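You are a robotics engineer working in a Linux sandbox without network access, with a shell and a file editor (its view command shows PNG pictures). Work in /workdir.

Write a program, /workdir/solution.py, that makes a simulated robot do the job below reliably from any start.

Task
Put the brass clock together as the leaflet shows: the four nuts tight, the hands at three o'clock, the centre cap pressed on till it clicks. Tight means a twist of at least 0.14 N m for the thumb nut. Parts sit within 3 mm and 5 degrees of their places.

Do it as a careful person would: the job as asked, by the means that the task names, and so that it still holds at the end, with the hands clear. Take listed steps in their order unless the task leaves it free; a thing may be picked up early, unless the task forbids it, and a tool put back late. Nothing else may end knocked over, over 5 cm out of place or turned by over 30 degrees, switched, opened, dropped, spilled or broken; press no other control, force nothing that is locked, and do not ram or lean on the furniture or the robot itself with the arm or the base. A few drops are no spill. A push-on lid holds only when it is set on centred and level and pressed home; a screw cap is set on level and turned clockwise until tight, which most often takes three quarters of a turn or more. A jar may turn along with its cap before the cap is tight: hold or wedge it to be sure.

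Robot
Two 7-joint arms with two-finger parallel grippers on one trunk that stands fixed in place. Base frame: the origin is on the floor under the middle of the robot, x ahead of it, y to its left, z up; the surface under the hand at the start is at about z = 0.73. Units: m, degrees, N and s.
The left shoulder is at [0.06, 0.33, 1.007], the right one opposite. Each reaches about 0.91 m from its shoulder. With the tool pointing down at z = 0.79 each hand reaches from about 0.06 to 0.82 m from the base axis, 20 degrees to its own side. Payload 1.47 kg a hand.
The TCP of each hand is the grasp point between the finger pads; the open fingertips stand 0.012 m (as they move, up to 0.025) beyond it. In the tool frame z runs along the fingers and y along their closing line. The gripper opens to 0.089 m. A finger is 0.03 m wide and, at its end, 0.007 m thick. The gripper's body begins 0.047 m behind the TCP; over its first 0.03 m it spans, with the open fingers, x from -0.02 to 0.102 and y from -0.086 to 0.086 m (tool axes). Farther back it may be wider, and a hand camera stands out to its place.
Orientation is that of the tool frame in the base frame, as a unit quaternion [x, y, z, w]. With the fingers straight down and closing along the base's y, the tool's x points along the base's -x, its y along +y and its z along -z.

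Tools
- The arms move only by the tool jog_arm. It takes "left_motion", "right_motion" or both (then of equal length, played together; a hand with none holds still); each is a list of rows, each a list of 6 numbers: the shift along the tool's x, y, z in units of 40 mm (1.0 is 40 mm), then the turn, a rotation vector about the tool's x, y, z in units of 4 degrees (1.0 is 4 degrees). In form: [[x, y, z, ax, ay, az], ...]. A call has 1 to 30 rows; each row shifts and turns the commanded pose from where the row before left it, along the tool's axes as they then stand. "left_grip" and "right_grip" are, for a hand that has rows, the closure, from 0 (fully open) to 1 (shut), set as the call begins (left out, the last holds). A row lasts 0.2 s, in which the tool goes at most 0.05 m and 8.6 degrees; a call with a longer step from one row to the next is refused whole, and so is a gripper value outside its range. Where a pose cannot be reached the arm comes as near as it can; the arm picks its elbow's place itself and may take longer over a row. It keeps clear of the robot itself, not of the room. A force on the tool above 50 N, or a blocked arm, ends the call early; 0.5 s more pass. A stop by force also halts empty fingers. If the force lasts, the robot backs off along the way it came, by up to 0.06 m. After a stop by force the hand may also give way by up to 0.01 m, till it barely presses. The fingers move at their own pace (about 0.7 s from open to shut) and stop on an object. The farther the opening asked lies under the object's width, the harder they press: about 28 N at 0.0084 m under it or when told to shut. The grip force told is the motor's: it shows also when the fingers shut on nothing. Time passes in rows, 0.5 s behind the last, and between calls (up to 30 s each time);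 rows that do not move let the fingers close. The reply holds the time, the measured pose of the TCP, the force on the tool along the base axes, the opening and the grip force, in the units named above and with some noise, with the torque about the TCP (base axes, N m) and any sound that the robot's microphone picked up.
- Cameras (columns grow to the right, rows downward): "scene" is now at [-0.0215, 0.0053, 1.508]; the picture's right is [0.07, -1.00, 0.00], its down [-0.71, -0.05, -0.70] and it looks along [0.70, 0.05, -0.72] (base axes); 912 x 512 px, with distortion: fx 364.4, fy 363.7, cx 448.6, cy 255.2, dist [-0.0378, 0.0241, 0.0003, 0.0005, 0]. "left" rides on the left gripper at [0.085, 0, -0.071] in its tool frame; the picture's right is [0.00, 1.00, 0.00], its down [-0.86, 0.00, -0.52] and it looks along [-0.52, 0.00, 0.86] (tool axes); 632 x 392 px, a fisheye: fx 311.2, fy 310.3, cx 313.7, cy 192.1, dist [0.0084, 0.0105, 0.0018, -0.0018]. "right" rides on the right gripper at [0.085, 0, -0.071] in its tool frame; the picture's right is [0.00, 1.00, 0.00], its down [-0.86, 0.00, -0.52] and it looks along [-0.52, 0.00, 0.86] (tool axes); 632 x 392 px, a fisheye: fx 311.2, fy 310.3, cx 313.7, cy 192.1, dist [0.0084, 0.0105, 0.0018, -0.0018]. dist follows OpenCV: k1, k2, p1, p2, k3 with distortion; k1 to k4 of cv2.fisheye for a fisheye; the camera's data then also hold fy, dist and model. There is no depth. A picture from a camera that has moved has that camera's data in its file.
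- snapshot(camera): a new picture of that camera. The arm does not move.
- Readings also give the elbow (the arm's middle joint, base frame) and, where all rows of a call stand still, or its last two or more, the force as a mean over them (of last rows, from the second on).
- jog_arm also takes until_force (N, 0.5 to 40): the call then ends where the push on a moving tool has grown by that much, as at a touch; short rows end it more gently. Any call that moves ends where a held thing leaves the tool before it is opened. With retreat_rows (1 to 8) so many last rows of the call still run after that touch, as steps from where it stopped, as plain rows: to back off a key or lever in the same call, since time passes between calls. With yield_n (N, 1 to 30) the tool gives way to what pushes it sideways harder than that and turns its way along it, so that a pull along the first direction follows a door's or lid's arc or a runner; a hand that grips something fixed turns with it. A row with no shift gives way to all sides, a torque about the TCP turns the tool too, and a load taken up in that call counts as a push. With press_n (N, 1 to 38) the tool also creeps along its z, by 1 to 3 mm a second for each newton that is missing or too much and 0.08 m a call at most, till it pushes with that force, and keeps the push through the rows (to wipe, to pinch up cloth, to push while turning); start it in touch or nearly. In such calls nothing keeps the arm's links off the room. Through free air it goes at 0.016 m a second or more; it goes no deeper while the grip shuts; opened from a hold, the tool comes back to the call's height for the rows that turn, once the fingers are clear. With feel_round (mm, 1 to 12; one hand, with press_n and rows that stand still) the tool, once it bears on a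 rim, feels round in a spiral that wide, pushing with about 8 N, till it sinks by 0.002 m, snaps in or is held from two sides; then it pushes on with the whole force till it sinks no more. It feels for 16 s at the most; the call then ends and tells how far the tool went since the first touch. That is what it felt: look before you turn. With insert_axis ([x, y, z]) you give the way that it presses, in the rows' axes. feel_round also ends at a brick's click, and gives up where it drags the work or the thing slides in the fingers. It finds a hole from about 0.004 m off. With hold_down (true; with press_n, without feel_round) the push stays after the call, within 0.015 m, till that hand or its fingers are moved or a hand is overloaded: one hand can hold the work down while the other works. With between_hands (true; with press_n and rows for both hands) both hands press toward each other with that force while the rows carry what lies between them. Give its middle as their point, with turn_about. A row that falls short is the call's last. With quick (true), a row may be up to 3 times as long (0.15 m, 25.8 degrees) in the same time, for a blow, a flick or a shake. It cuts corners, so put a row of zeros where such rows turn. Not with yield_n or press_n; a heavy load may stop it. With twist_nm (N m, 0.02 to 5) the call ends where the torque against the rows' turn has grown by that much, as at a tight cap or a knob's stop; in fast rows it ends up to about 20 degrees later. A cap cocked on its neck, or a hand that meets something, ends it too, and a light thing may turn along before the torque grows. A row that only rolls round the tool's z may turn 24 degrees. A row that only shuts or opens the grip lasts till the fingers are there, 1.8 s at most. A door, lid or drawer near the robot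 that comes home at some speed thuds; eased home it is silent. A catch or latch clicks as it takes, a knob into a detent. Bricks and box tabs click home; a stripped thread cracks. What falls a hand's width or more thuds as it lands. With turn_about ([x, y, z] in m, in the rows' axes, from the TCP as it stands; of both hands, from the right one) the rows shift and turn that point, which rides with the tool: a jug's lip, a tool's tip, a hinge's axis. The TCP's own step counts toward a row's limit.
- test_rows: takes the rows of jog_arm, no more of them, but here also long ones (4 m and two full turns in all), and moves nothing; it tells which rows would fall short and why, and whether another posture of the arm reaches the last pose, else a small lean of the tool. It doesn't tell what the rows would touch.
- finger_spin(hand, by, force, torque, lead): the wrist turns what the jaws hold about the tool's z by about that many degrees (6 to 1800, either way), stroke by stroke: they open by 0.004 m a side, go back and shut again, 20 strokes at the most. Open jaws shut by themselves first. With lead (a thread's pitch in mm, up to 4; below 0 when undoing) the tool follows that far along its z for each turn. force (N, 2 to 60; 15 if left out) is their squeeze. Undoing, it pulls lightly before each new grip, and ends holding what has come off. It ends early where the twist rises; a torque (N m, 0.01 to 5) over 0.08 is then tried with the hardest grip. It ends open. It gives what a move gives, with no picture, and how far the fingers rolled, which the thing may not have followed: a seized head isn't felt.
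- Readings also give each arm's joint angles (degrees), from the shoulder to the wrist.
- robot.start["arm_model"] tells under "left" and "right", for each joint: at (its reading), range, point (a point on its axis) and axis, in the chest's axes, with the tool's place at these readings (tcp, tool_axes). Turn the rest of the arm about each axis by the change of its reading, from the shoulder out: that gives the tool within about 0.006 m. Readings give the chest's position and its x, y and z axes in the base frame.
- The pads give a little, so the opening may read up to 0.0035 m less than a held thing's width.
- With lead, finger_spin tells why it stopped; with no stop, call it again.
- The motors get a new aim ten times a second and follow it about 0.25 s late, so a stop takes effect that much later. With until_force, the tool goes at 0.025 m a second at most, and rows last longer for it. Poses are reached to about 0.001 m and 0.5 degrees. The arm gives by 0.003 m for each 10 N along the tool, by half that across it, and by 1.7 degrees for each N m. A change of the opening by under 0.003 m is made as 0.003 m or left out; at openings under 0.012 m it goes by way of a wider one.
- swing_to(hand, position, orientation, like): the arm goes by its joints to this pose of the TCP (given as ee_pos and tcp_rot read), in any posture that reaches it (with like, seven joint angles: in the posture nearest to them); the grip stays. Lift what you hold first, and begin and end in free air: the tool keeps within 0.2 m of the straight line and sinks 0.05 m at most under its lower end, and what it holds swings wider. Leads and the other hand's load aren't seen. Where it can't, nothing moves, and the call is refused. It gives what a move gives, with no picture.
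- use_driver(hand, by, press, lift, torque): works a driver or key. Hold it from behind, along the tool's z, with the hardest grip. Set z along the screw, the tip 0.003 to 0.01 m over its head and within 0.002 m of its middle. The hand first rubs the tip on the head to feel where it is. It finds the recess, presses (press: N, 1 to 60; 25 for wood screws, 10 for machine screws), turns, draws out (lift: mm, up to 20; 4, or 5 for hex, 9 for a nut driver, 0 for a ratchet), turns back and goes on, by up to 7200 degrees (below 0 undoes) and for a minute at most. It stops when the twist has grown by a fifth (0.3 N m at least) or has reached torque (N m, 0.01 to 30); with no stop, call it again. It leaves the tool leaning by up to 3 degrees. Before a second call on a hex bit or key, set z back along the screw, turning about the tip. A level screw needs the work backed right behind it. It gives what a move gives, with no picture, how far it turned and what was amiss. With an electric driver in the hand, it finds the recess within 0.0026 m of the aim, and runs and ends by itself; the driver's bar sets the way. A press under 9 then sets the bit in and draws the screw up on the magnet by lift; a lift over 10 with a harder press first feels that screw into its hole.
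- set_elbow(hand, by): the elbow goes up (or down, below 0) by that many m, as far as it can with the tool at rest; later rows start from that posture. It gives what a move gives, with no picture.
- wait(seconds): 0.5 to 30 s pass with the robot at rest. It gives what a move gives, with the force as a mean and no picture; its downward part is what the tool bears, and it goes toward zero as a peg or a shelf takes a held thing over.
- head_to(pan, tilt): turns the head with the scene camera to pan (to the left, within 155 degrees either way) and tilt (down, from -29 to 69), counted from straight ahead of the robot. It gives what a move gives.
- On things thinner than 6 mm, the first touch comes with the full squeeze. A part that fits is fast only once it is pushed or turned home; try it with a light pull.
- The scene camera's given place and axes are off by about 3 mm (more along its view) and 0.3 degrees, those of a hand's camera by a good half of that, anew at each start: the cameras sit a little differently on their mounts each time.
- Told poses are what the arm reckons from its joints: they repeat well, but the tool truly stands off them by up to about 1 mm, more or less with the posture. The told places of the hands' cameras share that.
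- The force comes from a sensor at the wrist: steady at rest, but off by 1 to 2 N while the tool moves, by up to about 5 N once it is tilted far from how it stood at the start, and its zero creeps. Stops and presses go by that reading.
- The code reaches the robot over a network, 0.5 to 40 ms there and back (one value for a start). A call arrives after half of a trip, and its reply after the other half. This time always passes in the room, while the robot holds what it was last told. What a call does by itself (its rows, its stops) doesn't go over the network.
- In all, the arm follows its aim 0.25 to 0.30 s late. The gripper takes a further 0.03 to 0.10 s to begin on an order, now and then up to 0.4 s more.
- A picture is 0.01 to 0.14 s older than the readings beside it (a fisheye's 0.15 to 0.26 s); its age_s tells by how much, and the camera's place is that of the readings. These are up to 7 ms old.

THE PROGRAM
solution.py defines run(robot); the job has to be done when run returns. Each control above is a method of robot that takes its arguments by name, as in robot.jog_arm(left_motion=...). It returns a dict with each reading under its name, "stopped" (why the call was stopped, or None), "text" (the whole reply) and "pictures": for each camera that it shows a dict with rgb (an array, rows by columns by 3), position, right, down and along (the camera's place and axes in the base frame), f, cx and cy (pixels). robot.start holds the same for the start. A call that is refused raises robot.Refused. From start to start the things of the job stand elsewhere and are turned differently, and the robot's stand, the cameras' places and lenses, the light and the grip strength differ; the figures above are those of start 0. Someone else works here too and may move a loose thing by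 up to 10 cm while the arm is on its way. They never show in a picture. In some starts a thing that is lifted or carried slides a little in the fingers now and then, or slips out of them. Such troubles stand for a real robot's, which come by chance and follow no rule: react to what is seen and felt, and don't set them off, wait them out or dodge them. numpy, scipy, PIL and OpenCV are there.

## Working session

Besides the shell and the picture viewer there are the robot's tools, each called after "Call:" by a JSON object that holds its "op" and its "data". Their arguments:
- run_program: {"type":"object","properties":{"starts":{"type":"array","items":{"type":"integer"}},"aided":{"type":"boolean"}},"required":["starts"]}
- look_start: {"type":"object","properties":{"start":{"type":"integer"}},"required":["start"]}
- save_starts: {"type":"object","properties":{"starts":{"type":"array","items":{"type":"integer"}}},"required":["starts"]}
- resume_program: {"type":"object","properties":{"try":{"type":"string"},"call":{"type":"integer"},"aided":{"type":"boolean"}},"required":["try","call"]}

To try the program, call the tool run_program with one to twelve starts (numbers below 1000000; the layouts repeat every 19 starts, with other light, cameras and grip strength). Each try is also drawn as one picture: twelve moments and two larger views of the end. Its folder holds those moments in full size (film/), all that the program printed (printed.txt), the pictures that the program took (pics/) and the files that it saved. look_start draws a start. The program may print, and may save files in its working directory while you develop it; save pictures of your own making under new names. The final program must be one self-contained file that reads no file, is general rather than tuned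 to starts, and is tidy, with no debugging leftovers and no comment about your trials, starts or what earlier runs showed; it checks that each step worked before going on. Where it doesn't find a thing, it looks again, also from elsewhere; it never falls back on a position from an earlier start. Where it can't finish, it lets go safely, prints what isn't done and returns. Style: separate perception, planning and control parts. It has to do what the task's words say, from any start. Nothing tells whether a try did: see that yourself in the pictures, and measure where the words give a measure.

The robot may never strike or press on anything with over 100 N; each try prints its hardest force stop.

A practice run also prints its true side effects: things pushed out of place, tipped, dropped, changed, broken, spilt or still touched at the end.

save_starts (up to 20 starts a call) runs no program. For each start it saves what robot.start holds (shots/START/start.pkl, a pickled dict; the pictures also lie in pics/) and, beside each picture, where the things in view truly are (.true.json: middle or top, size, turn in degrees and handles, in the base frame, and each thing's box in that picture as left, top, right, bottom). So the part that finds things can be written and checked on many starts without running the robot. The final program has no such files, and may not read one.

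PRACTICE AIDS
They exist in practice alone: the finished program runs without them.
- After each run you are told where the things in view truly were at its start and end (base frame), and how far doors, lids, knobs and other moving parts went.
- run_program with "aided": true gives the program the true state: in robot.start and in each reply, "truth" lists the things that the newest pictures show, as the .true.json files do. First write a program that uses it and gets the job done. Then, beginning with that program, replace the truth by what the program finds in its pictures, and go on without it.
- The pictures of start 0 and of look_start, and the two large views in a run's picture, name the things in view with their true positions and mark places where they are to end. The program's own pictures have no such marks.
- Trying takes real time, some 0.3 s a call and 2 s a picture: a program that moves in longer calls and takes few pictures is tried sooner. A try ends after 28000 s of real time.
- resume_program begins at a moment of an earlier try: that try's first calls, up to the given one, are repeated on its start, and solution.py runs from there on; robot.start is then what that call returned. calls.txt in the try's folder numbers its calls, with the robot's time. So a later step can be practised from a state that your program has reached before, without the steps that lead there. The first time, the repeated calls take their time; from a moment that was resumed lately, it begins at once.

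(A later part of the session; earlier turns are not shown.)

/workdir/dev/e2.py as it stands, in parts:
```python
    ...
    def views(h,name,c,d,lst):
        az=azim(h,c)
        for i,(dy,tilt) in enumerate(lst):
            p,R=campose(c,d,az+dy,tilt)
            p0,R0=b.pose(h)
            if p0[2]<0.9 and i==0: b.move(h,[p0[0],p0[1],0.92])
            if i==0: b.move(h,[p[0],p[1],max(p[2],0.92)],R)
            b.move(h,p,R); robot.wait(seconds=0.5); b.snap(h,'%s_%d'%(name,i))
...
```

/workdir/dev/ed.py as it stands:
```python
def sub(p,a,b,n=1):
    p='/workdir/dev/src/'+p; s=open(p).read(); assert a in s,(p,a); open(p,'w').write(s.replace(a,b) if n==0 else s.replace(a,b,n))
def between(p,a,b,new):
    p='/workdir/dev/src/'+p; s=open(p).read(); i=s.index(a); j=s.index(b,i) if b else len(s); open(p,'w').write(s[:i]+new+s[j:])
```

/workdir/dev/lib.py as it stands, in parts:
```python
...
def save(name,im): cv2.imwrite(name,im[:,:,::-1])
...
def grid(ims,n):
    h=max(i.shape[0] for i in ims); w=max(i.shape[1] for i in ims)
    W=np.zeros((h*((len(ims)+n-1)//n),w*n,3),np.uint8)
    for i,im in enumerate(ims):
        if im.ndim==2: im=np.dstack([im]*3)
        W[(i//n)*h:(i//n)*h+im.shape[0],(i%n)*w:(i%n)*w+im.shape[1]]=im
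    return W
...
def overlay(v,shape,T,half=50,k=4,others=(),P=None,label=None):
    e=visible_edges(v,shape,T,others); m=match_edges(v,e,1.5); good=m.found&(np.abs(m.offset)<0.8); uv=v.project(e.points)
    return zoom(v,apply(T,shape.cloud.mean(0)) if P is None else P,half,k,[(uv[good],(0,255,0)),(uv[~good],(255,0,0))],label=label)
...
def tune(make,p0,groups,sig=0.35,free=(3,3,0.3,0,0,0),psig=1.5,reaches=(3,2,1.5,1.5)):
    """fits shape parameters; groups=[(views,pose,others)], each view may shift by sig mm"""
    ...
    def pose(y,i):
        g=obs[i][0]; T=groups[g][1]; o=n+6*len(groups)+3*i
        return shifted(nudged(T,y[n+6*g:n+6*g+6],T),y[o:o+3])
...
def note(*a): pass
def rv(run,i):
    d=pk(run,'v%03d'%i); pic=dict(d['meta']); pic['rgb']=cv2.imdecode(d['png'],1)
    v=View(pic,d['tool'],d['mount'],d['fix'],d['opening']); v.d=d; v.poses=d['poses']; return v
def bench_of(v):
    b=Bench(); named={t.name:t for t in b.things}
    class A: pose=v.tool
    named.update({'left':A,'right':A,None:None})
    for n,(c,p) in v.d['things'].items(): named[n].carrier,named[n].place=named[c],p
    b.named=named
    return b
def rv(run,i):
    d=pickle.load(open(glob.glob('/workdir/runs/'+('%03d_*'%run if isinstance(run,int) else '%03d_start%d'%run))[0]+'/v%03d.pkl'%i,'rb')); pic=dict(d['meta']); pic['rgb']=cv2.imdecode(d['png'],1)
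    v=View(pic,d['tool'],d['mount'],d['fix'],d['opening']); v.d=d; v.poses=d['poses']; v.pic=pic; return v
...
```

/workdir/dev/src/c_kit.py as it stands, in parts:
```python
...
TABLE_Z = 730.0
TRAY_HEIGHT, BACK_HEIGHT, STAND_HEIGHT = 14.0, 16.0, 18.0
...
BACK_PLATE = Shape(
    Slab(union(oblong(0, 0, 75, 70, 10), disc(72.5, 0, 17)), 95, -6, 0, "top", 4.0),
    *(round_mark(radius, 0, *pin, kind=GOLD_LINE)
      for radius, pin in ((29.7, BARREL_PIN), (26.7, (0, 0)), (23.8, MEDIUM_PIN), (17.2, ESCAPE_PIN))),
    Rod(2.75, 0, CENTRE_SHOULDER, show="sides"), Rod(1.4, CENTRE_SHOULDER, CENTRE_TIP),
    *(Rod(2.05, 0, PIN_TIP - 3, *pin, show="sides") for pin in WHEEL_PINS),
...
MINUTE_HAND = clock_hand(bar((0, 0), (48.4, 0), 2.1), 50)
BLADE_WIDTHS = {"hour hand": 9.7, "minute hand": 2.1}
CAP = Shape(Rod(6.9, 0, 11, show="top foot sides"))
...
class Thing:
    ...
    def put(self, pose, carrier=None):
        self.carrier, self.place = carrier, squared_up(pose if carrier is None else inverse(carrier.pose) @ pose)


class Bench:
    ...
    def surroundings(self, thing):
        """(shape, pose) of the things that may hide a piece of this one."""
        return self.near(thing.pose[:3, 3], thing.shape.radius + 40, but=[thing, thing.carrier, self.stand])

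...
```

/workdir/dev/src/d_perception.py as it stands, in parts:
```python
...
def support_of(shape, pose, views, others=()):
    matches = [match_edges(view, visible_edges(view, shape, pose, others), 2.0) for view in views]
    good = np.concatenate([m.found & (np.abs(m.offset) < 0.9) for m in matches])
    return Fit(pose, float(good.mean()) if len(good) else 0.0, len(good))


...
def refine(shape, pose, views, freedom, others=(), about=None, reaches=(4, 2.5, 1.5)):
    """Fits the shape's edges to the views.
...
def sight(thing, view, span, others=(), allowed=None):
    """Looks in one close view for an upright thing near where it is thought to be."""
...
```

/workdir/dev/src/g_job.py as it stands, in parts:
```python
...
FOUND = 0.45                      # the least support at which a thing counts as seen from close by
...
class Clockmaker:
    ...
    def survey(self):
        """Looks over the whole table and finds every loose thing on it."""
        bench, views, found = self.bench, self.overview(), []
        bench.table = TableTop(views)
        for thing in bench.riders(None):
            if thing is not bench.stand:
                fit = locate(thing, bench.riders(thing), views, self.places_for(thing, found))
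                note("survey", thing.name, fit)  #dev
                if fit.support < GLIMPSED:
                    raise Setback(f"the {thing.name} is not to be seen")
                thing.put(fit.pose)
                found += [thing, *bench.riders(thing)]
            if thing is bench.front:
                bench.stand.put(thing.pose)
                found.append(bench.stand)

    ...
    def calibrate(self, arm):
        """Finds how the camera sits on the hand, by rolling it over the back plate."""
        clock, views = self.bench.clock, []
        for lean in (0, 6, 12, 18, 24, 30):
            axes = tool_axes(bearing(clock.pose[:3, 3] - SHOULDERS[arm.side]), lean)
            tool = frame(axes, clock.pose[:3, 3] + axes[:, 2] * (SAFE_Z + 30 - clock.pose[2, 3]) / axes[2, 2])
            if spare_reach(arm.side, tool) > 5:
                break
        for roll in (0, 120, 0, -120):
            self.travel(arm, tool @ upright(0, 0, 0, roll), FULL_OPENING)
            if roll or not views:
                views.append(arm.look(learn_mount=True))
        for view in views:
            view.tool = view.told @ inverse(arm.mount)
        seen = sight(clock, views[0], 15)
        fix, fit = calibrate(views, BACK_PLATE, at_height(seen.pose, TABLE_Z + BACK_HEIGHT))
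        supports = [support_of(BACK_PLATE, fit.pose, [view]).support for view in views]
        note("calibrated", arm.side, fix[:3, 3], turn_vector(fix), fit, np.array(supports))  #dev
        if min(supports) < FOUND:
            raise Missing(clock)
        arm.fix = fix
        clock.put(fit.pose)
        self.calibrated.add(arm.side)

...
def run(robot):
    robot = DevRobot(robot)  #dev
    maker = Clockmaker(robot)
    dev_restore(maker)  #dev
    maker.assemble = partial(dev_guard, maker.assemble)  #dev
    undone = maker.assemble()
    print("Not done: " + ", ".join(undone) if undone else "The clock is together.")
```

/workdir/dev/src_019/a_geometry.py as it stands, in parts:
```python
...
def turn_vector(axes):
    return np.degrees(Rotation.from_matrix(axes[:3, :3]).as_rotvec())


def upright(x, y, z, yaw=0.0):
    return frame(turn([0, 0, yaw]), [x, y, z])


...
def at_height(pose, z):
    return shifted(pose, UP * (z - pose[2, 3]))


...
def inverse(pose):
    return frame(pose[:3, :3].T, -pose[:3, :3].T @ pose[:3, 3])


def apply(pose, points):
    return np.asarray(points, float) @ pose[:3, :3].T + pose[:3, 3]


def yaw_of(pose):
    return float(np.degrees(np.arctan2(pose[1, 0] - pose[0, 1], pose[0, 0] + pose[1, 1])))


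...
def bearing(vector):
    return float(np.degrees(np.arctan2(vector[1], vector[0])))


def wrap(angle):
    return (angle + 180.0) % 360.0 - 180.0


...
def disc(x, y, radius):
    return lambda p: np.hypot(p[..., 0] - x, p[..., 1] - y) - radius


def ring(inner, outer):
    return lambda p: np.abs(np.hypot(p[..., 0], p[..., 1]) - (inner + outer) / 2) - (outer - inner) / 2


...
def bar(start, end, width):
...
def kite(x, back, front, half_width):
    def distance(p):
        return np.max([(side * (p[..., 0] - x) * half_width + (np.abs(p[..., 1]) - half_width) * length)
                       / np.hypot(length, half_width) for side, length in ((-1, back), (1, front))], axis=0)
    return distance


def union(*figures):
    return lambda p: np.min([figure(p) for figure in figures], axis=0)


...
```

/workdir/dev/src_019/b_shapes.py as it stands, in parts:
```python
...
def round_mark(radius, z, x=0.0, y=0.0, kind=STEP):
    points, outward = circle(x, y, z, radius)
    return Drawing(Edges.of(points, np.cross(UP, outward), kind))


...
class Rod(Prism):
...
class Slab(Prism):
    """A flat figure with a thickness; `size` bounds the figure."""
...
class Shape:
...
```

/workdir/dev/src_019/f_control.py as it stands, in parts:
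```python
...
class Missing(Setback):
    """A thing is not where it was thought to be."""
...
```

```bash
cd /workdir; cat > /tmp/e.py <<'E'
exec(open('/workdir/dev/ed.py').read())
sub('g_job.py','''        seen = sight(clock, views[0], 15)
        fix, fit = calibrate(views, BACK_PLATE, at_height(seen.pose, TABLE_Z + BACK_HEIGHT))
        supports = [support_of(BACK_PLATE, fit.pose, [view]).support for view in views]
        note("calibrated", arm.side, fix[:3, 3], turn_vector(fix), fit, np.array(supports))  #dev
        if min(supports) < FOUND:
            raise Missing(clock)
        arm.fix = fix
        clock.put(fit.pose)
''','''        fix, fits = calibrate(views, clock)
        note("calibrated", arm.side, fix[:3, 3], turn_vector(fix), *fits)  #dev
        if min(fit.support for fit in fits) < FOUND:
            raise Missing(clock)
        arm.fix = fix
        clock.put(fits[0].pose)
''')
sub('g_job.py','''                thing.put(fit.pose)
                found +=''','''                thing.put(at_height(fit.pose, thing.pose[2, 3]))
                found +=''')
E
python /tmp/e.py; cat >> dev/lib.py <<'E'
import re
def events(run,word):
    out=[]
    for l in open('/workdir/runs/%03d_start%d/notes.txt'%run):
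        m=re.match(r'c(\d+) v(-?\d+) +(.*)',l)
        if m and m.group(3).startswith(word): out.append((int(m.group(2)),m.group(3)))
    return out
CAL=pickle.load(open('/workdir/dev/cal19.pkl','rb'))
def rvc(run,i):
    v=rv(run,i)
    if run[0]==19: v.fix=CAL[run[1],v.d['side']]
    return v
E
sed -n 1,80p runs/019_start9/notes.txt | cut -c1-200
```

```text
c9 v2 survey wheel tray (633.47 312.23 742.40 yaw 7.07) s0.99 n182
c9 v2 survey fittings tray (633.33 -212.30 743.99 yaw 3.21) s0.99 n162
c9 v2 survey back plate (692.85 41.89 745.65 yaw -4.03) s0.81 n922
c9 v2 survey front plate (814.48 -138.44 748.12 yaw 4.19) s0.81 n548
c9 v2 survey dial (775.16 -312.59 730.81 yaw -7.00) s0.86 n370
c9 v2 survey cap (583.05 38.81 729.99 yaw -0.00) s0.84 n49
c9 v2 == done survey t=15
c21 v5 calibrated left [0.07 -0.73 -0.66] [0.02 0.16 0.11] (694.07 42.12 746.00 yaw -4.12) s0.84 n2765 [0.90 0.83 0.79]
c21 v5 == done calibrate left t=49
c21 v5 way (608.00 20.00 746.00 yaw 0.00)
c21 v5 park (580.00 140.00 730.00 yaw -0.00)
c24 v6 take cap left yaw -30 lean 0 (583.31 38.34 729.97 yaw -0.00) s0.74 n50 [0.26 -0.47 -0.01]
c32 v7   gripped w 14.7 off [-0.57 0.00 0.33] F [0.10 0.10 0.00] (583.38 38.58 729.99 yaw -0.00) s0.58 n33 moved [0.07 0.23 0.01]
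c32 v7   in hand [0.52 -0.29 21.06] plan [0.00 0.00 21.40]
c42 v8 take back plate left yaw -34 lean 6 (694.02 41.76 746.09 yaw -4.13) s0.93 n897 [-0.04 -0.36 0.09]
c50 v9   gripped w 6.1 off [-1.06 0.14 -0.09] F [0.30 0.40 0.10] (693.93 41.79 746.00 yaw -4.15) s0.90 n724 moved [-0.09 0.03 0.00]
c50 v9   in hand [0.91 -0.14 14.54] plan [0.00 -0.00 14.46]
c57 v9 == done bring near t=107
c69 v12 calibrated right [-0.54 -0.30 1.68] [-0.31 0.16 0.13] (608.57 19.21 746.01 yaw 1.02) s0.83 n2780 [0.83 0.90 0.78]
c69 v12 == done calibrate right t=134
c74 v13 take anchor left yaw 7 lean 0 (574.25 394.20 742.41 yaw -83.53) s0.94 n174 [-0.38 1.60 0.01]
c82 v14   gripped w 9.9 off [-0.20 -0.06 0.12] F [0.00 0.30 0.00] (573.45 394.43 742.42 yaw -84.20) s0.69 n88 moved [-0.80 0.23 0.02]
c82 v14   in hand [-0.54 -0.16 15.18] plan [-0.00 -0.00 15.31]
c87 v15   hold 0.92 unmoved 0.75 ref 0.69 83 [0.29 -0.06 -0.68] [0.38 -2.17 -0.51]
c87 v15   clock (608.28 19.78 745.92 yaw 0.66) s0.92 n795 [-0.30 0.58 -0.09]
c91 v16   hold 0.94 unmoved 0.93 ref 0.69 82 [0.30 0.01 -0.39] [0.03 -0.41 -0.18]
c91 v16   clock (608.29 20.00 745.98 yaw 0.69) s0.91 n739 [0.01 0.22 -0.02]
c95 v16   insert [0.00 0.00 0.00] from [-0.21 0.08 50.83] to [0.09 0.18 48.93] True F [0.20 0.00 0.40]
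c97 v16   insert [-0.28 -0.17 -0.00] from [-0.01 -1.12 51.83] to [-0.01 -0.52 48.93] True F [0.40 0.20 0.10]
c99 v16   insert [-0.38 0.16 0.00] from [0.09 -0.42 51.93] to [-0.01 -0.22 49.03] True F [0.20 0.20 0.30]
c101 v16   insert [-0.41 0.30 0.00] from [-0.41 0.78 51.93] to [-0.01 0.48 49.03] True F [0.30 0.00 0.30]
c103 v16   insert [-0.64 0.01 0.00] from [-0.41 -0.32 52.03] to [-0.51 -0.42 48.93] True F [0.10 0.10 0.20]
c105 v16   insert [-0.66 0.38 0.00] from [-0.51 0.68 51.63] to [-0.21 0.68 48.83] True F [0.20 0.10 0.30]
c107 v16   insert [0.91 -0.18 -0.00] from [0.99 -0.42 51.63] to [1.29 -0.32 49.23] True F [0.30 0.30 0.50]
c109 v16   insert [-1.06 0.24 0.00] from [-1.11 0.18 51.63] to [-1.41 0.08 47.73] True F [-0.20 0.10 0.00]
c111 v16   insert [0.68 0.18 -0.00] from [1.49 0.38 50.63] to [1.69 0.08 48.83] True F [0.20 0.10 0.50]
c113 v16   insert [0.68 0.18 -0.00] from [0.39 0.08 52.03] to [0.99 -0.22 48.93] True F [0.10 0.10 0.60]
c115 v16   insert [-0.65 0.34 -0.00] from [-1.11 0.58 51.73] to [-0.21 0.68 48.83] True F [0.30 0.20 0.40]
c117 v16   insert [-0.64 0.12 -0.00] from [-0.51 0.48 51.43] to [0.09 0.58 48.93] True F [0.30 0.00 0.50]
c119 v16   insert [-0.64 0.12 -0.00] from [-1.11 -0.62 51.93] to [-1.11 -0.02 47.73] True F [-0.20 0.10 0.10]
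c121 v16   insert [0.95 0.54 -0.00] from [1.19 0.48 51.03] to [1.39 0.18 48.93] True F [0.00 0.00 0.20]
c123 v16   insert [0.46 -0.87 -0.00] from [0.29 -0.82 51.93] to [0.79 -1.02 48.93] True F [0.20 -0.10 0.40]
c125 v16   insert [0.79 0.84 0.00] from [1.39 0.98 51.63] to [1.59 1.18 48.83] True F [0.30 0.10 0.40]
c126 v16 SETBACK the anchor does not go on
c132 v17   hold 0.93 unmoved 0.82 ref 0.69 83 [0.30 -0.02 -0.49] [0.19 -1.01 -0.25]
c132 v17   clock (608.29 19.64 746.06 yaw 0.74) s0.91 n801 [0.00 -0.36 0.06]
c136 v18   hold 0.90 unmoved 0.84 ref 0.69 81 [0.39 0.02 -0.60] [0.13 -1.01 -0.26]
c136 v18   clock (608.39 19.89 746.01 yaw 0.67) s0.91 n741 [0.10 0.25 0.01]
c140 v18   insert [0.00 0.00 0.00] from [0.98 0.00 50.33] to [1.08 -0.10 48.63] True F [0.40 0.00 0.30]
c142 v18   insert [-0.23 -0.01 -0.00] from [-0.12 0.10 51.63] to [0.18 0.20 48.63] True F [0.30 0.10 0.30]
c144 v18   insert [-0.33 -0.24 -0.00] from [-0.12 -0.60 51.43] to [0.18 -0.40 48.63] True F [0.30 0.10 0.10]
c146 v18   insert [-0.54 -0.00 0.00] from [-0.02 -0.20 51.93] to [-0.12 -0.30 48.73] True F [0.20 0.20 0.30]
c148 v18   insert [-0.41 0.30 0.00] from [-0.32 0.00 51.63] to [0.08 0.00 48.83] True F [0.00 0.20 0.30]
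c150 v18   insert [-0.65 0.29 0.00] from [-0.72 0.20 51.53] to [-0.82 0.30 47.63] True F [0.10 0.20 -0.20]
c152 v18   insert [-0.13 0.71 -0.00] from [0.28 0.70 51.13] to [0.28 0.30 48.53] True F [0.10 0.10 0.40]
c154 v18   insert [-0.60 -0.44 -0.00] from [-0.22 -0.60 51.43] to [0.08 -0.60 48.43] True F [0.30 0.10 0.30]
c156 v18   insert [-0.23 0.82 0.00] from [-0.42 0.80 51.73] to [-0.92 0.30 19.93] True F [-0.10 -0.30 -0.40]
c158 v18   insert [-0.13 0.95 -0.00] from [-0.62 0.50 23.13] to [-0.42 0.70 23.43] True F [-0.70 -0.40 0.10]
c160 v18   insert [-0.68 -0.70 0.00] from [-0.42 0.10 25.93] to [-0.32 -0.10 -1.17] True F [0.10 0.60 0.60]
c165 v19   clock (609.22 20.41 746.10 yaw 0.48) s0.92 n755 [0.82 0.52 0.10]
c165 v19   seated 0.76 173 (0.18 -0.15 1.28 yaw 2.09)
c165 v19 == done anchor t=264
c168 v20 take escape wheel left yaw -8 lean 0 (586.11 305.12 742.41 yaw 7.07) s0.72 n98 [0.81 -1.44 0.01]
c176 v21   gripped w 9.3 off [0.20 -0.64 0.03] F [0.30 0.30 0.00] (585.74 305.90 742.40 yaw 7.07) s0.76 n63 moved [-0.37 0.78 -0.01]
c176 v21   in hand [-0.69 -0.22 20.28] plan [0.00 -0.00 20.31]
c181 v22   hold 0.78 unmoved 0.71 ref 0.76 65 [0.68 0.03 -0.66] [-0.04 -0.31 -0.00]
c181 v22   clock (609.32 20.16 745.87 yaw 0.52) s0.91 n714 [0.10 -0.25 -0.13]
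c185 v23   hold 0.72 unmoved 0.73 ref 0.76 64 [0.69 -0.01 -0.67] [0.00 -0.44 0.00]
c185 v23   clock (609.38 20.04 745.84 yaw 0.50) s0.88 n563 [0.06 -0.12 -0.16]
c189 v23   insert [0.00 0.00 0.00] from [-0.41 0.46 51.01] to [-0.21 -0.04 24.51] True F [0.20 0.00 -0.30]
c191 v23   insert [-0.12 0.29 -0.00] from [-0.51 0.26 27.41] to [-0.51 0.26 24.11] True F [0.10 0.50 -0.40]
c193 v23   insert [0.37 0.25 0.00] from [-0.11 0.46 26.31] to [-0.21 0.46 26.41] True F [-1.10 0.80 0.00]
c195 v23   insert [-1.06 0.55 0.00] from [-0.61 0.26 29.81] to [-0.91 0.66 -1.39] True F [0.30 0.10 0.10]
c200 v24   clock (609.39 20.18 746.04 yaw 0.49) s0.86 n647 [0.01 0.14 0.04]
c200 v24   seated 0.69 98 (-0.03 0.04 1.15 yaw -0.00)
c200 v24 == done escape wheel t=311
c203 v25 take barrel left yaw 7 lean 0 (667.16 406.31 742.69 yaw 7.07) s0.91 n190 [1.10 -0.65 0.29]
c211 v26   gripped w 9.9 off [-0.11 -0.12 -0.39] F [0.20 0.10 0.00] (667.20 406.47 742.55 yaw 7.07) s0.53 n116 moved [0.04 0.16 0.15]
c211 v26   in hand [0.14 -0.03 14.56] plan [0.00 0.00 14.31]
c216 v27   hold 0.79 unmoved 0.53 ref 0.53 117 [0.69 -0.10 -1.57] [-0.18 1.17 0.00]
```

```bash
cd /workdir; grep -l feel_round runs/*/solution.py runs/*/calls.txt dev/*.py dev/src_016/* 2>/dev/null; for f in $(grep -l feel_round runs/*/calls.txt); do echo $f; grep feel_round $f | cut -c1-300 | head -5; done; grep -h -A3 feel_round runs/*/log.txt | cut -c1-700 | head -30
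```

```text
(no output)
```

```bash
cd /workdir; cat > /tmp/t.py <<'E'
exec(open('/workdir/dev/lib.py').read())
Z={'wheel tray':744,'fittings tray':744}
R={}
for s in range(1,13):
    ev=events((19,s),'take ')+events((19,s),'gripped'); ev.sort()
    for (i,t),(j,u) in zip(ev,ev[1:]):
        if not(t.startswith('take') and u.startswith('gripped') and j==i+1): continue
        name=re.match(r'take (.*) (left|right) ',t).group(1)
        a,g=rvc((19,s),i),rvc((19,s),j); b=bench_of(g); p=b.named[name]
        if p.carrier is None and name not in('cap','back plate','front plate','dial'): continue
        z={'cap':730,'dial':730,'back plate':746,'front plate':748}.get(name,744)
        for tr_ in (b.wheel_tray,b.fittings_tray): tr_.put(at_height(tr_.pose,744))
        p.put(at_height(p.pose,z),p.carrier); oth=b.surroundings(p)
        fa=sight(p,a,8,oth); fa=refine(p.shape,at_height(fa.pose,z),[a],[2,2,0,0,0,2*p.keyed],oth,reaches=(2,1.5))
        p.put(fa.pose,p.carrier)
        fg=sight(p,g,5,oth); fg=refine(p.shape,at_height(fg.pose,z),[g],[2,2,0,0,0,2*p.keyed],oth,reaches=(2,1.5))
        fz=refine(p.shape,fg.pose,[g],[2,2,3,0,0,2*p.keyed],oth,reaches=(2,1.5))
        faz=refine(p.shape,fa.pose,[a],[2,2,3,0,0,2*p.keyed],oth,reaches=(2,1.5))
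        H=upright(*g.tool[:3,3],bearing(g.tool[:3,0]))
        d=H[:3,:3].T@(fg.pose-fa.pose)[:3,3]; c=apply(inverse(g.tool),apply(fg.pose,[*p.grip.spots[0][:2],p.grip.height]))
        if fg.support>0.45 and fa.support>0.5:
            R.setdefault(re.sub(r' \d','',name),[]).append([s,g.d['side']=='right',d[0],d[1],wrap(yaw_of(fg.pose)-yaw_of(fa.pose)),c[1],fz.pose[2,3]-z,faz.pose[2,3]-z,fa.support,fg.support,g.opening])
pickle.dump(R,open('/tmp/R.pkl','wb'))
print('name n dx dy dyaw cy zfree(grip) zfree(over) sa sg open')
for n,r in R.items():
    r=np.array(r,float); print('%-13s'%n,len(r),np.median(r[:,2:],0),'sd',r[:,2:].std(0))
for n in ('anchor','pillar','hour hand'): print(n); print(np.array(R[n],float)[:16])
E
python /tmp/t.py
```

```text
name n dx dy dyaw cy zfree(grip) zfree(over) sa sg open
cap           19 [ 0.18  0.46 -0.   -0.11  0.29 -0.49  0.76  0.65 14.8 ] sd [0.83 0.96 0.   0.16 0.24 0.44 0.07 0.06 0.09]
back plate    12 [ 0.12 -0.01 -0.02 -0.01  0.05  0.31  0.89  0.9   6.  ] sd [0.16 0.2  0.02 0.15 0.2  0.26 0.02 0.02 0.07]
anchor        10 [ 0.52 -0.09 -2.18 -0.08 -0.99 -1.04  0.85  0.67  9.9 ] sd [0.25 0.37 0.56 0.21 0.3  0.55 0.04 0.06 0.07]
escape wheel  9 [ 0.02  0.06 -0.   -0.02 -0.36 -0.7   0.72  0.67  9.6 ] sd [0.46 0.46 0.   0.23 0.61 0.87 0.04 0.06 0.36]
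barrel        9 [ 0.25  0.21 -0.    0.03  0.52  1.22  0.91  0.81  9.6 ] sd [0.29 0.4  0.   0.18 0.16 1.07 0.04 0.04 0.24]
large wheel   9 [ 0.26 -0.17 -0.    0.    0.33  1.43  0.82  0.72  9.7 ] sd [0.23 0.39 0.   0.21 0.2  0.5  0.04 0.05 0.26]
medium wheel  9 [ 0.19  0.06 -0.    0.01  0.1   0.04  0.85  0.83  9.6 ] sd [0.24 0.42 0.   0.23 0.25 0.26 0.02 0.05 0.29]
pillar        38 [ 0.19  0.17 -0.   -0.17 -0.1  -1.42  0.97  0.82 14.9 ] sd [0.29 1.02 0.   0.19 0.3  0.98 0.03 0.08 0.38]
front plate   10 [-0.    0.75  0.13 -0.17 -0.06  0.6   0.98  0.84 10.8 ] sd [0.27 0.65 0.16 0.13 0.09 0.17 0.   0.02 0.18]
nut           30 [-0.01  0.23  0.   -0.16 -0.03 -1.3   0.9   0.96 21.6 ] sd [0.24 0.96 0.   0.14 0.29 0.88 0.04 0.04 0.44]
dial          8 [ 0.12 -0.15  0.28 65.61  0.51 -0.11  0.97  0.79 21.25] sd [0.91 1.32 0.87 9.95 0.32 0.17 0.01 0.12 0.6 ]
hour wheel    7 [ 0.78  0.09 -0.   -0.13  0.13  1.16  0.89  0.84 12.3 ] sd [0.38 0.55 0.   0.16 0.32 0.6  0.03 0.05 0.3 ]
hour hand     8 [ 0.18  0.42 -0.49 -0.15 -0.69 -1.59  0.95  0.68 14.  ] sd [0.19 0.82 0.75 0.13 0.31 0.35 0.02 0.03 0.07]
minute hand   8 [ 0.53  0.37 -0.29 -0.18 -0.95 -1.66  0.96  0.67 14.  ] sd [0.22 1.05 1.21 0.24 0.32 0.28 0.01 0.04 0.07]
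anchor
[[ 1.    0.    0.27 -0.03 -2.58 -0.31 -0.82 -0.3   0.9   0.68  9.9 ]
 [ 2.    0.    0.25 -0.08 -1.74 -0.12 -0.4  -0.59  0.84  0.73  9.9 ]
 [ 3.    0.    0.62 -0.39 -1.95  0.19 -1.2  -1.52  0.83  0.55 10.1 ]
 [ 4.    0.    0.62 -0.18 -2.88 -0.49 -1.03  0.01  0.8   0.67 10.  ]
 [ 6.    0.    0.34  0.23 -2.22  0.25 -0.97 -1.22  0.86  0.69  9.9 ]
 [ 7.    0.    0.62 -0.27 -1.73 -0.07 -1.41 -1.58  0.85  0.58  9.9 ]
 [ 9.    0.    0.39  0.21 -2.24 -0.02 -1.   -1.21  0.94  0.69  9.9 ]
 [10.    0.    1.18 -0.1  -1.51 -0.08 -1.04 -1.66  0.8   0.54 10.  ]
 [11.    0.    0.49 -0.53 -2.14  0.03 -0.91 -0.52  0.9   0.67 10.  ]
 [12.    0.    0.55  0.85 -3.44 -0.13 -0.39 -0.87  0.83  0.6   9.9 ]]
pillar
[[ 1.    1.   -0.19  2.49 -0.   -0.33  0.12  0.52  1.    0.67 14.7 ]
 [ 1.    1.   -0.52  2.93 -0.   -0.48  0.05 -1.61  0.97  0.72 14.7 ]
 [ 1.    1.   -0.23  2.27  0.   -0.38 -0.07 -1.58  0.97  0.65 14.7 ]
 [ 1.    1.   -0.31  2.56 -0.   -0.43 -0.07 -1.2   0.99  0.73 14.7 ]
 [ 3.    0.    0.08 -0.6  -0.    0.08  0.06 -1.98  0.96  0.78 14.4 ]
 [ 3.    1.    0.82  0.51 -0.   -0.02 -0.67 -1.47  0.91  0.91 14.4 ]
 [ 3.    1.    0.76 -0.27 -0.   -0.09 -0.35 -1.73  0.97  0.89 14.4 ]
 [ 3.    1.    0.41  0.06 -0.   -0.12  0.08 -2.2   0.99  0.82 14.4 ]
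 [ 4.    1.    0.14 -0.1   0.   -0.12 -0.52  0.27  0.97  0.87 14.9 ]
 [ 4.    1.   -0.1   0.84  0.   -0.26  0.29 -1.2   0.99  0.85 14.4 ]
 [ 4.    1.    0.35  0.27 -0.   -0.24 -0.26 -1.42  0.99  0.89 14.4 ]
 [ 4.    1.    0.19  0.25 -0.   -0.27 -0.54 -1.36  0.93  0.92 14.4 ]
 [ 5.    1.    0.02  2.58 -0.   -0.48  0.79  2.29  0.97  0.71 14.9 ]
 [ 5.    1.   -0.03  1.89 -0.   -0.5  -0.24 -1.13  0.97  0.63 15.2 ]
 [ 5.    1.   -0.02  2.13 -0.   -0.52  0.23 -1.15  0.97  0.69 14.9 ]
 [ 5.    1.   -0.13  2.08 -0.   -0.5  -0.12 -1.42  0.99  0.75 14.9 ]]
hour hand
[[ 1.    1.   -0.28  2.03 -1.16 -0.04 -0.47 -1.52  0.98  0.69 14.1 ]
 [ 4.    1.    0.15  0.1  -0.24 -0.28 -0.49 -1.37  0.96  0.71 14.  ]
 [ 5.    1.    0.2   2.04 -1.74 -0.39 -0.56 -1.65  0.95  0.72 14.  ]
 [ 7.    1.    0.31  0.66 -0.73 -0.18 -1.05 -2.15  0.93  0.67 13.9 ]
 [ 9.    1.    0.04  0.79 -0.93 -0.12 -1.16 -1.35  0.94  0.68 14.1 ]
 [10.    1.   -0.02  0.19  0.61  0.03 -0.65 -1.72  0.95  0.69 14.  ]
 [11.    1.    0.35 -0.14  0.35 -0.24 -0.73 -1.33  0.93  0.66 14.  ]
 [12.    1.    0.23  0.02 -0.02 -0.13 -1.33 -2.33  0.97  0.62 14.1 ]]
```

```bash
cd /workdir; cat > /tmp/t.py <<'E'
exec(open('/workdir/dev/lib.py').read())
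ims=[]
for s in (9,2,11):
    i=events((19,s),'take anchor')[0][0]
    for j in (i,i+1):
        v=rvc((19,s),j); b=bench_of(v); p=b.anchor; b.wheel_tray.put(at_height(b.wheel_tray.pose,744)); p.put(at_height(p.pose,744))
        f=sight(p,v,8); f=refine(p.shape,at_height(f.pose,744),[v],[2,2,0,0,0,2],reaches=(2,1.5))
        ims.append(overlay(v,p.shape,f.pose,60 if j==i else 75,5 if j==i else 4,label='%d %.2f'%(s,f.support)))
save('/workdir/pics/a.png',grid(ims[0::2]+ims[1::2],3))
E
python /tmp/t.py
```

```text
(no output)
```

View /workdir/pics/a.png

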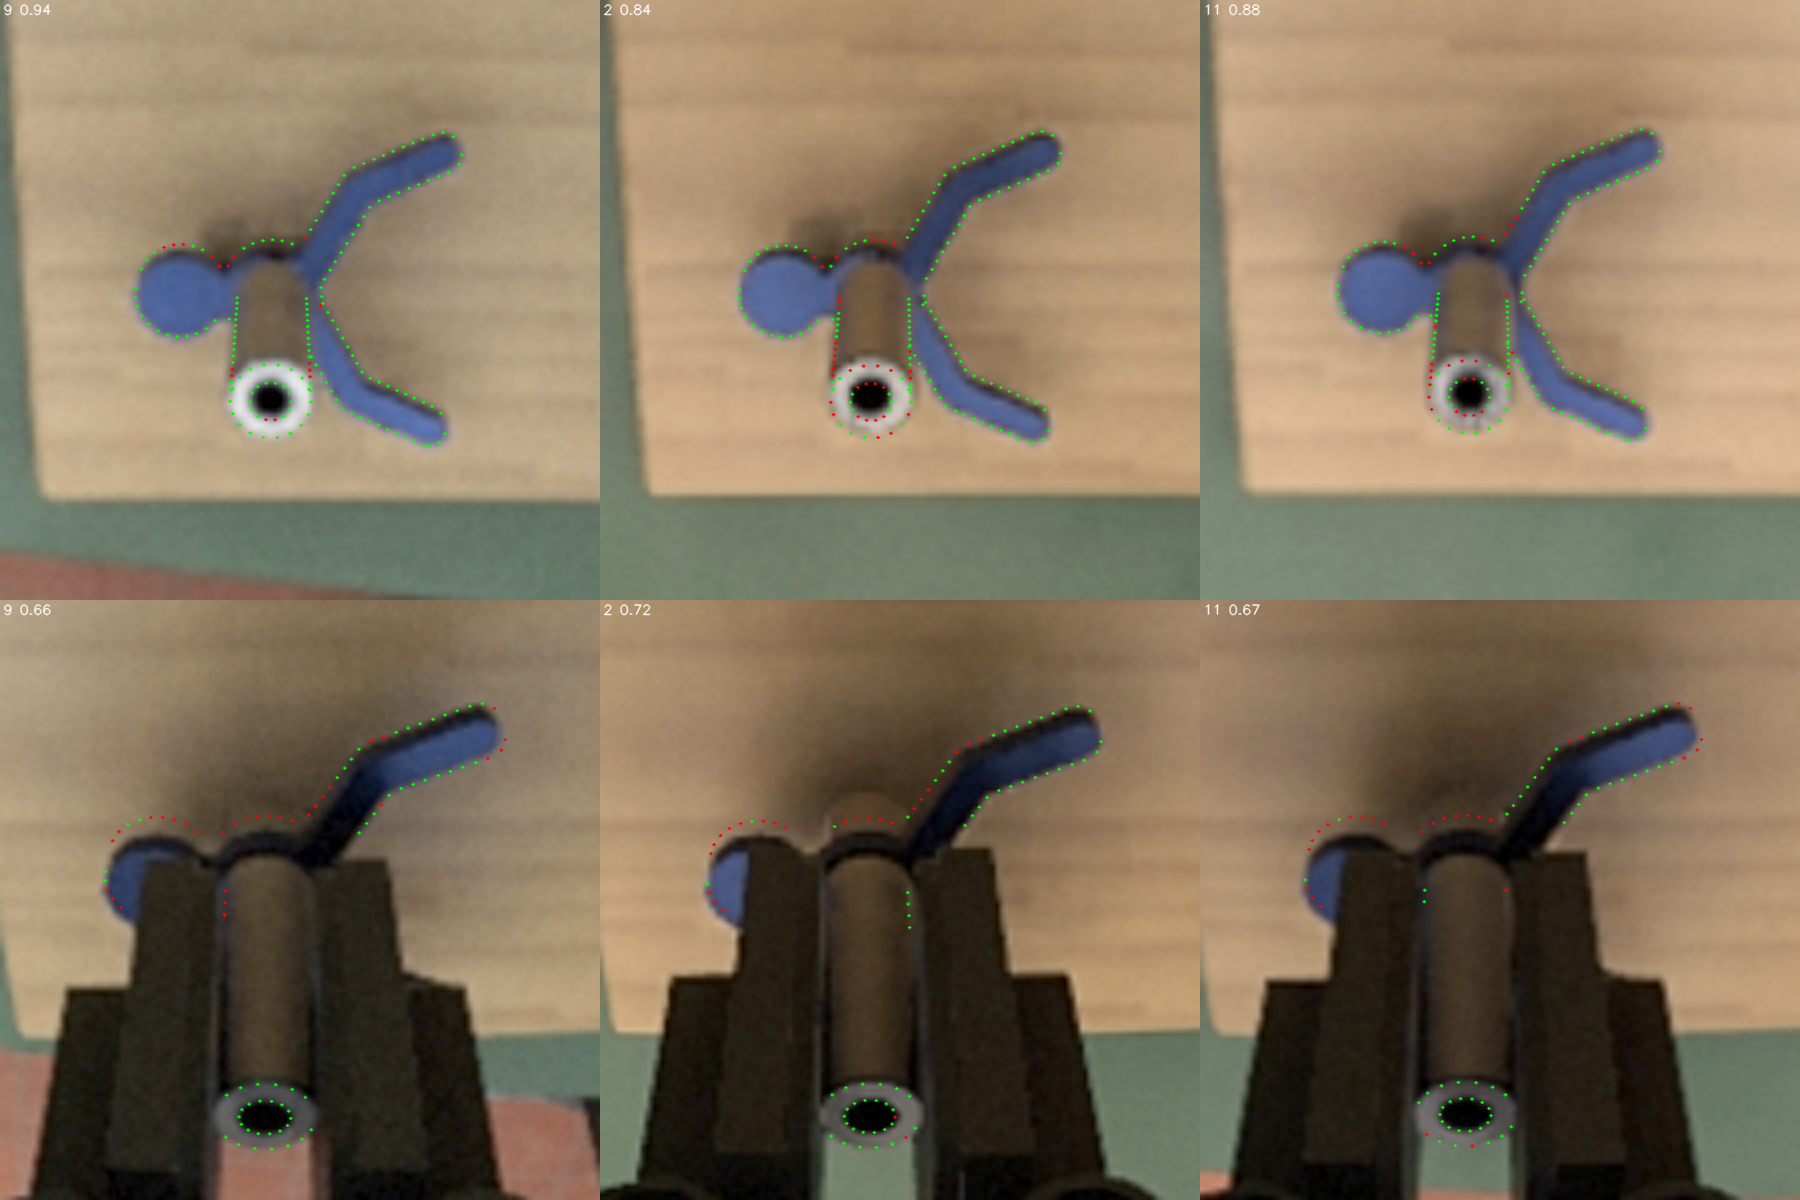

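```bash
cd /workdir; cat > /tmp/g.py <<'E'
exec(open('/workdir/dev/lib.py').read())
def groups(name,z=744,starts=range(1,13),skip_bad=True,both=True):
    G=[]
    for s in starts:
        ev=events((19,s),'take ')+events((19,s),'gripped'); ev.sort()
        for (i,t),(j,u) in zip(ev,ev[1:]):
            if not(t.startswith('take '+name) and u.startswith('gripped') and j==i+1): continue
            nm=re.match(r'take (.*) (left|right) ',t).group(1)
            a,g=rvc((19,s),i),rvc((19,s),j); b=bench_of(g); p=b.named[nm]
            if s in(1,5) and g.d['side']=='right': continue
            if p.carrier is None and z==744: continue
            for tr_ in (b.wheel_tray,b.fittings_tray): tr_.put(at_height(tr_.pose,744))
            p.put(at_height(p.pose,z),p.carrier); oth=b.surroundings(p)
            fa=sight(p,a,8,oth); fa=refine(p.shape,at_height(fa.pose,z),[a],[2,2,0,0,0,2*p.keyed],oth,reaches=(2,1.5))
            p.put(fa.pose,p.carrier)
            fg=sight(p,g,5,oth); fg=refine(p.shape,at_height(fg.pose,z),[g],[2,2,0,0,0,2*p.keyed],oth,reaches=(2,1.5))
            if fa.support>0.6 and fg.support>0.45: G.append(([a,g],fa.pose,oth))
    return G
E
cat > /tmp/t.py <<'E'
exec(open('/tmp/g.py').read())
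G=groups('anchor')
def make(lo,hi,hub,cx,cr,x0,x1,y1,x2,y2,w,top,r,bore):
    return Shape(Rod(r,0,hi,show=""),Rod(r,hi,top),round_mark(bore,top),Slab(union(disc(0,0,hub),disc(cx,0,cr),*(bar((x0,0),(x1,y1*sd),w) for sd in(-1,1)),*(bar((x1,y1*sd),(x2,y2*sd),w) for sd in(-1,1))),30,lo,hi,spacing=1.5))
p=dict(lo=8,hi=11,hub=6,cx=-12.1,cr=5.8,x0=3,x1=11.1,y1=14.55,x2=21.3,y2=19.3,w=4.3,top=45,r=4.5,bore=2.3)
p,sh,P=tune(make,p,G,sig=0.25,free=(3,3,0.05,0,0,3),reaches=(3,2,2,1.5,1.5))
ims=[overlay(G[k//2][0][k%2],sh,P[k],60 if k%2==0 else 75,5 if k%2==0 else 4) for k in (0,2,8,1,3,9)]
save('/workdir/pics/a.png',grid(ims,3))
E
time python /tmp/t.py
```

```text
lo=9.19(0.28) hi=12.24(0.27) hub=6.17(0.05) cx=-12.01(0.06) cr=5.74(0.04) x0=3.19(0.09) x1=10.99(0.08) y1=14.43(0.07) x2=21.62(0.06) y2=19.37(0.04) w=4.32(0.06) top=44.99(0.20) r=4.57(0.02) bore=2.29(0.03) | support 0.93
real	0m5.796s
user	0m7.596s
sys	0m0.221s
```

View /workdir/pics/a.png

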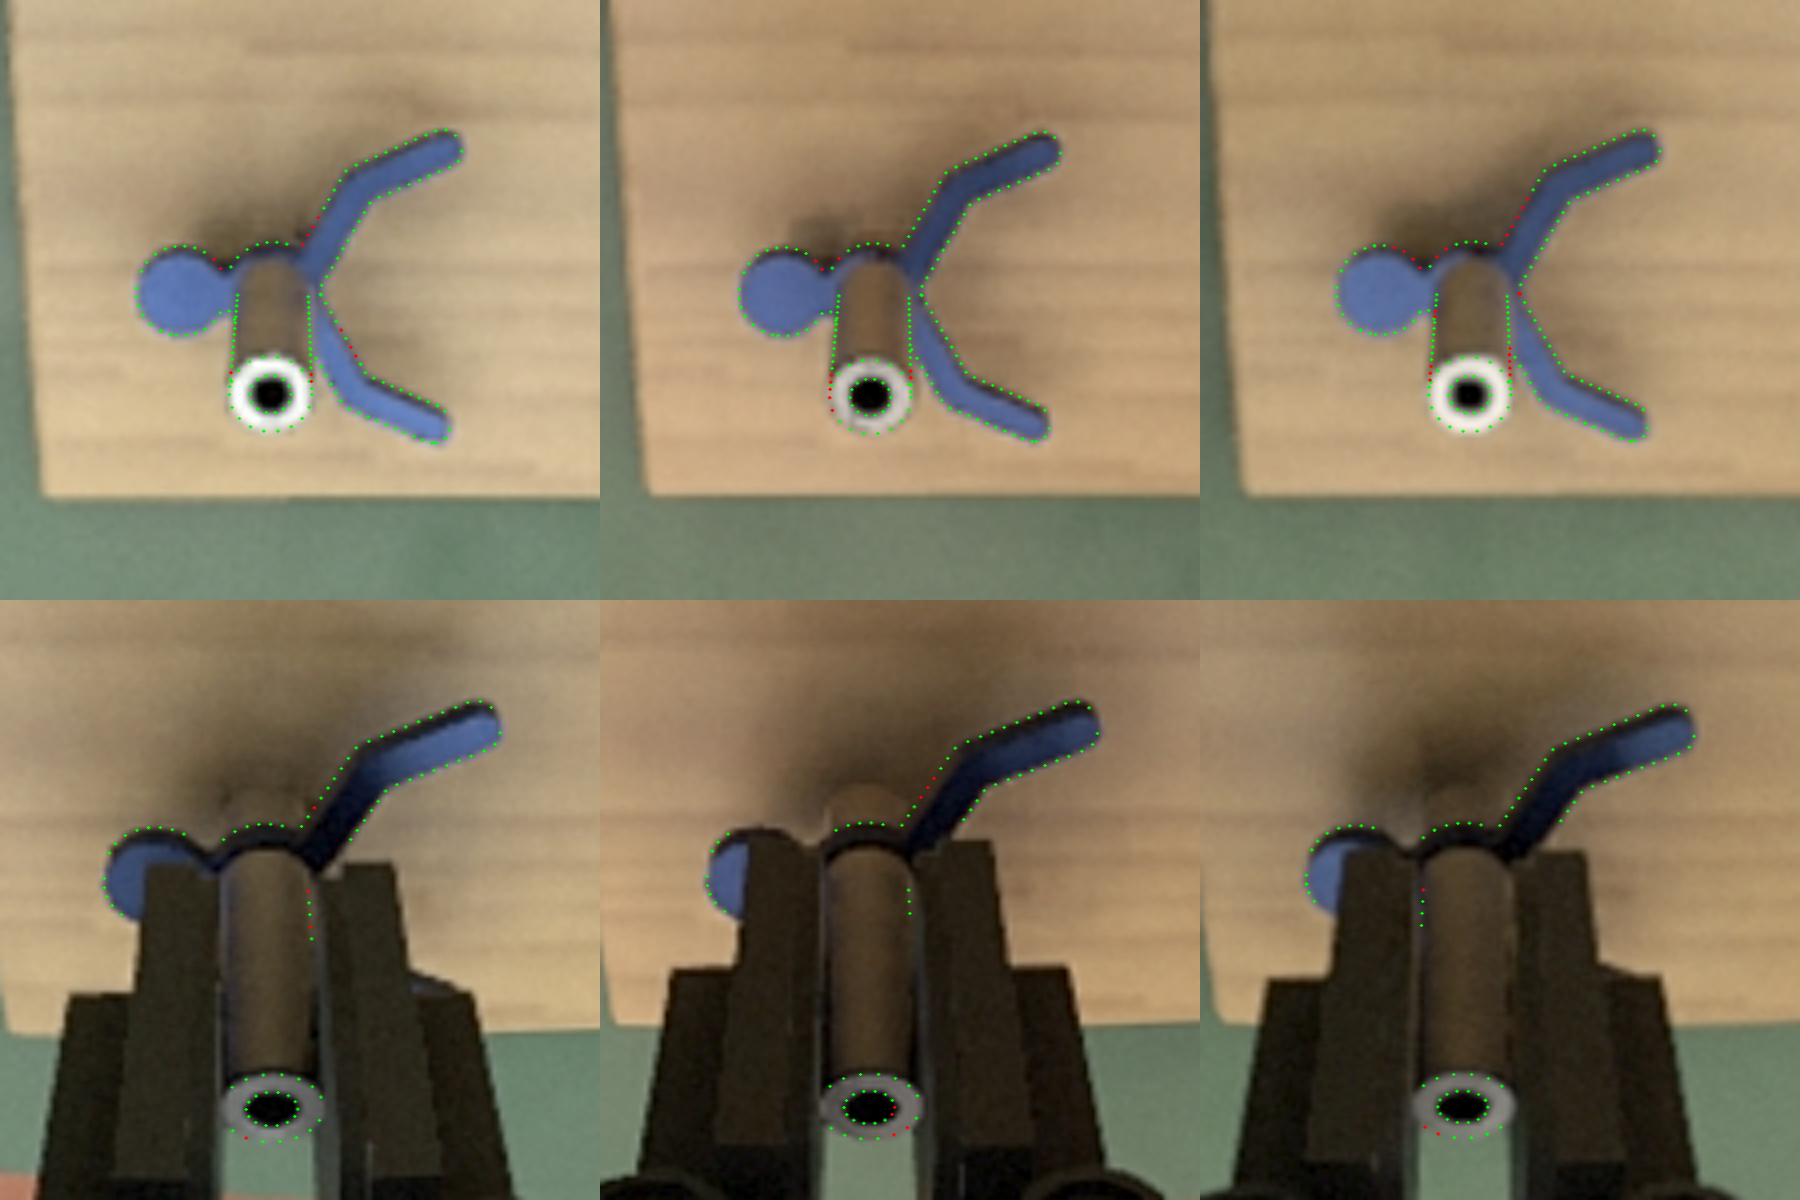

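```bash
cd /workdir; cat > /tmp/t.py <<'E'
exec(open('/tmp/g.py').read())
def ar(top,r,bore,bare,*s): return Shape(Rod(r,0,bare,show=""),Rod(r,bare,top),round_mark(bore,top),*s)
A=dict(top=45,r=4.55,bore=2.3)
M={
'escape wheel':(lambda top,r,bore,ri,ro,lo,hi: ar(top,r,bore,33,Slab(ring(ri,ro),22,lo,hi),Rod(6,28,33,show="")),dict(A,ri=11.4,ro=17.3,lo=8,hi=11)),
'barrel':(lambda top,r,bore,ro,lo,hi,rd,hd: ar(top,r,bore,hd,Rod(ro,lo,hi,show="outline"),Rod(rd,hi,hd,show="top")),dict(A,ro=29.15,lo=4.6,hi=7.6,rd=24,hd=19.4)),
'large wheel':(lambda top,r,bore,ri,ro,lo,hi: ar(top,r,bore,hi,Slab(ring(ri,ro),30,lo,hi),Rod(7,22,25,show="")),dict(A,bore=3.1,ri=21.3,ro=26.1,lo=22,hi=25)),
'medium wheel':(lambda top,r,bore,ri,ro,lo,hi: ar(top,r,bore,hi,Slab(ring(ri,ro),30,lo,hi),Rod(7,28.5,31.4,show="")),dict(A,ri=18.35,ro=23.3,lo=28.5,hi=31.4)),
'hour wheel':(lambda ro,lo,hi,r,top,bore: Shape(Rod(ro,lo,hi,show="outline"),Rod(r,0,top),round_mark(bore,top)),dict(ro=15.1,lo=2,hi=4.7,r=6,top=16,bore=3.1)),
'pillar':(lambda rf,hf,rb,rt,top,bore: Shape(Rod(rf,0,hf,show="outline"),Rod(5,3.5,42.5,show=""),Rod(rb,18,28,show="sides"),Rod(rt,42.5,top,show="top"),round_mark(bore,top)),dict(rf=8,hf=3.5,rb=7.1,rt=8,top=46,bore=3.1)),
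'nut':(lambda r,lo,top,bore: Shape(Rod(6,0,2.9,show=""),Rod(r,lo,top,show="top foot"),round_mark(bore,top)),dict(r=10.3,lo=2.9,top=12.5,bore=3.1)),
'hour hand':(lambda r,f,top,bore,w,kx,kb,kf,kw,lo,hi: Shape(Rod(r,f,top,show="top foot"),round_mark(bore,top),Slab(union(bar((0,0),(25,0),w),kite(kx,kb,kf,kw)),41,lo,hi,spacing=1.5)),dict(r=6.9,f=0,top=8,bore=3,w=2.5,kx=27.4,kb=5.4,kf=9.8,kw=4.85,lo=.7,hi=2)),
'minute hand':(lambda r,f,top,bore,w,L,lo,hi: Shape(Rod(r,f,top,show="top foot"),round_mark(bore,top),Slab(bar((0,0),(L,0),w),53,lo,hi,spacing=1.5)),dict(r=6.9,f=0,top=8,bore=3,w=2.1,L=48.4,lo=.7,hi=2)),
}
ims=[]
for n,(make,p) in M.items():
    G=groups(n)[:16]; print(n,len(G),end=': ')
    p,sh,P=tune(make,p,G,sig=0.25,free=(3,3,0.05,0,0,3*('hand' in n)),reaches=(3,2,2,1.5,1.5))
    big=sh.radius>20
    ims+=[overlay(G[k//2][0][k%2],sh,P[k],(48 if big else 32)*(1+k%2),(6 if big else 9)//(1+k%2) if not(not big and k%2) else 4,others=G[k//2][2],label=n) for k in (2,3)]
ims=[cv2.resize(i,(330,330),interpolation=cv2.INTER_AREA) for i in ims]
save('/workdir/pics/a.png',grid(ims,6))
E
time python /tmp/t.py
```

```text
escape wheel 9: top=45.00(0.24) r=4.44(0.03) bore=2.27(0.03) ri=11.78(0.04) ro=17.16(0.06) lo=8.64(0.42) hi=12.00(0.35) | support 0.72
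barrel 9: top=44.84(0.19) r=4.61(0.02) bore=2.30(0.03) ro=29.33(0.06) lo=3.77(0.34) hi=6.41(0.30) rd=24.25(0.04) hd=18.78(0.24) | support 0.87
large wheel 9: top=44.39(0.19) r=4.66(0.02) bore=3.11(0.03) ri=21.55(0.04) ro=26.52(0.05) lo=23.27(0.27) hi=23.86(0.25) | support 0.85
medium wheel 9: top=44.73(0.23) r=4.53(0.03) bore=2.31(0.03) ri=18.55(0.04) ro=23.38(0.05) lo=28.69(0.29) hi=30.92(0.26) | support 0.83
hour wheel 7: ro=15.32(0.06) lo=3.72(0.38) hi=5.13(0.33) r=6.05(0.04) top=15.45(0.25) bore=3.17(0.03) | support 0.86
pillar 16: rf=7.84(0.04) hf=4.05(0.29) rb=7.07(0.05) rt=7.99(0.02) top=45.88(0.08) bore=3.10(0.02) | support 0.91
nut 16: r=10.23(0.02) lo=2.98(0.19) top=12.66(0.17) bore=3.11(0.02) | support 0.92
hour hand 6: r=6.61(0.03) f=-0.88(0.44) top=7.32(0.30) bore=3.19(0.05) w=2.51(0.06) kx=27.18(0.14) kb=4.94(0.44) kf=9.78(0.29) kw=4.78(0.13) lo=0.06(0.61) hi=1.51(0.53) | support 0.87
minute hand 6: r=6.61(0.03) f=-0.94(0.47) top=7.11(0.33) bore=3.21(0.04) w=2.14(0.05) L=48.35(0.39) lo=0.62(1.16) hi=2.07(1.39) | support 0.84
real	0m22.030s
user	0m27.339s
sys	0m0.620s
```

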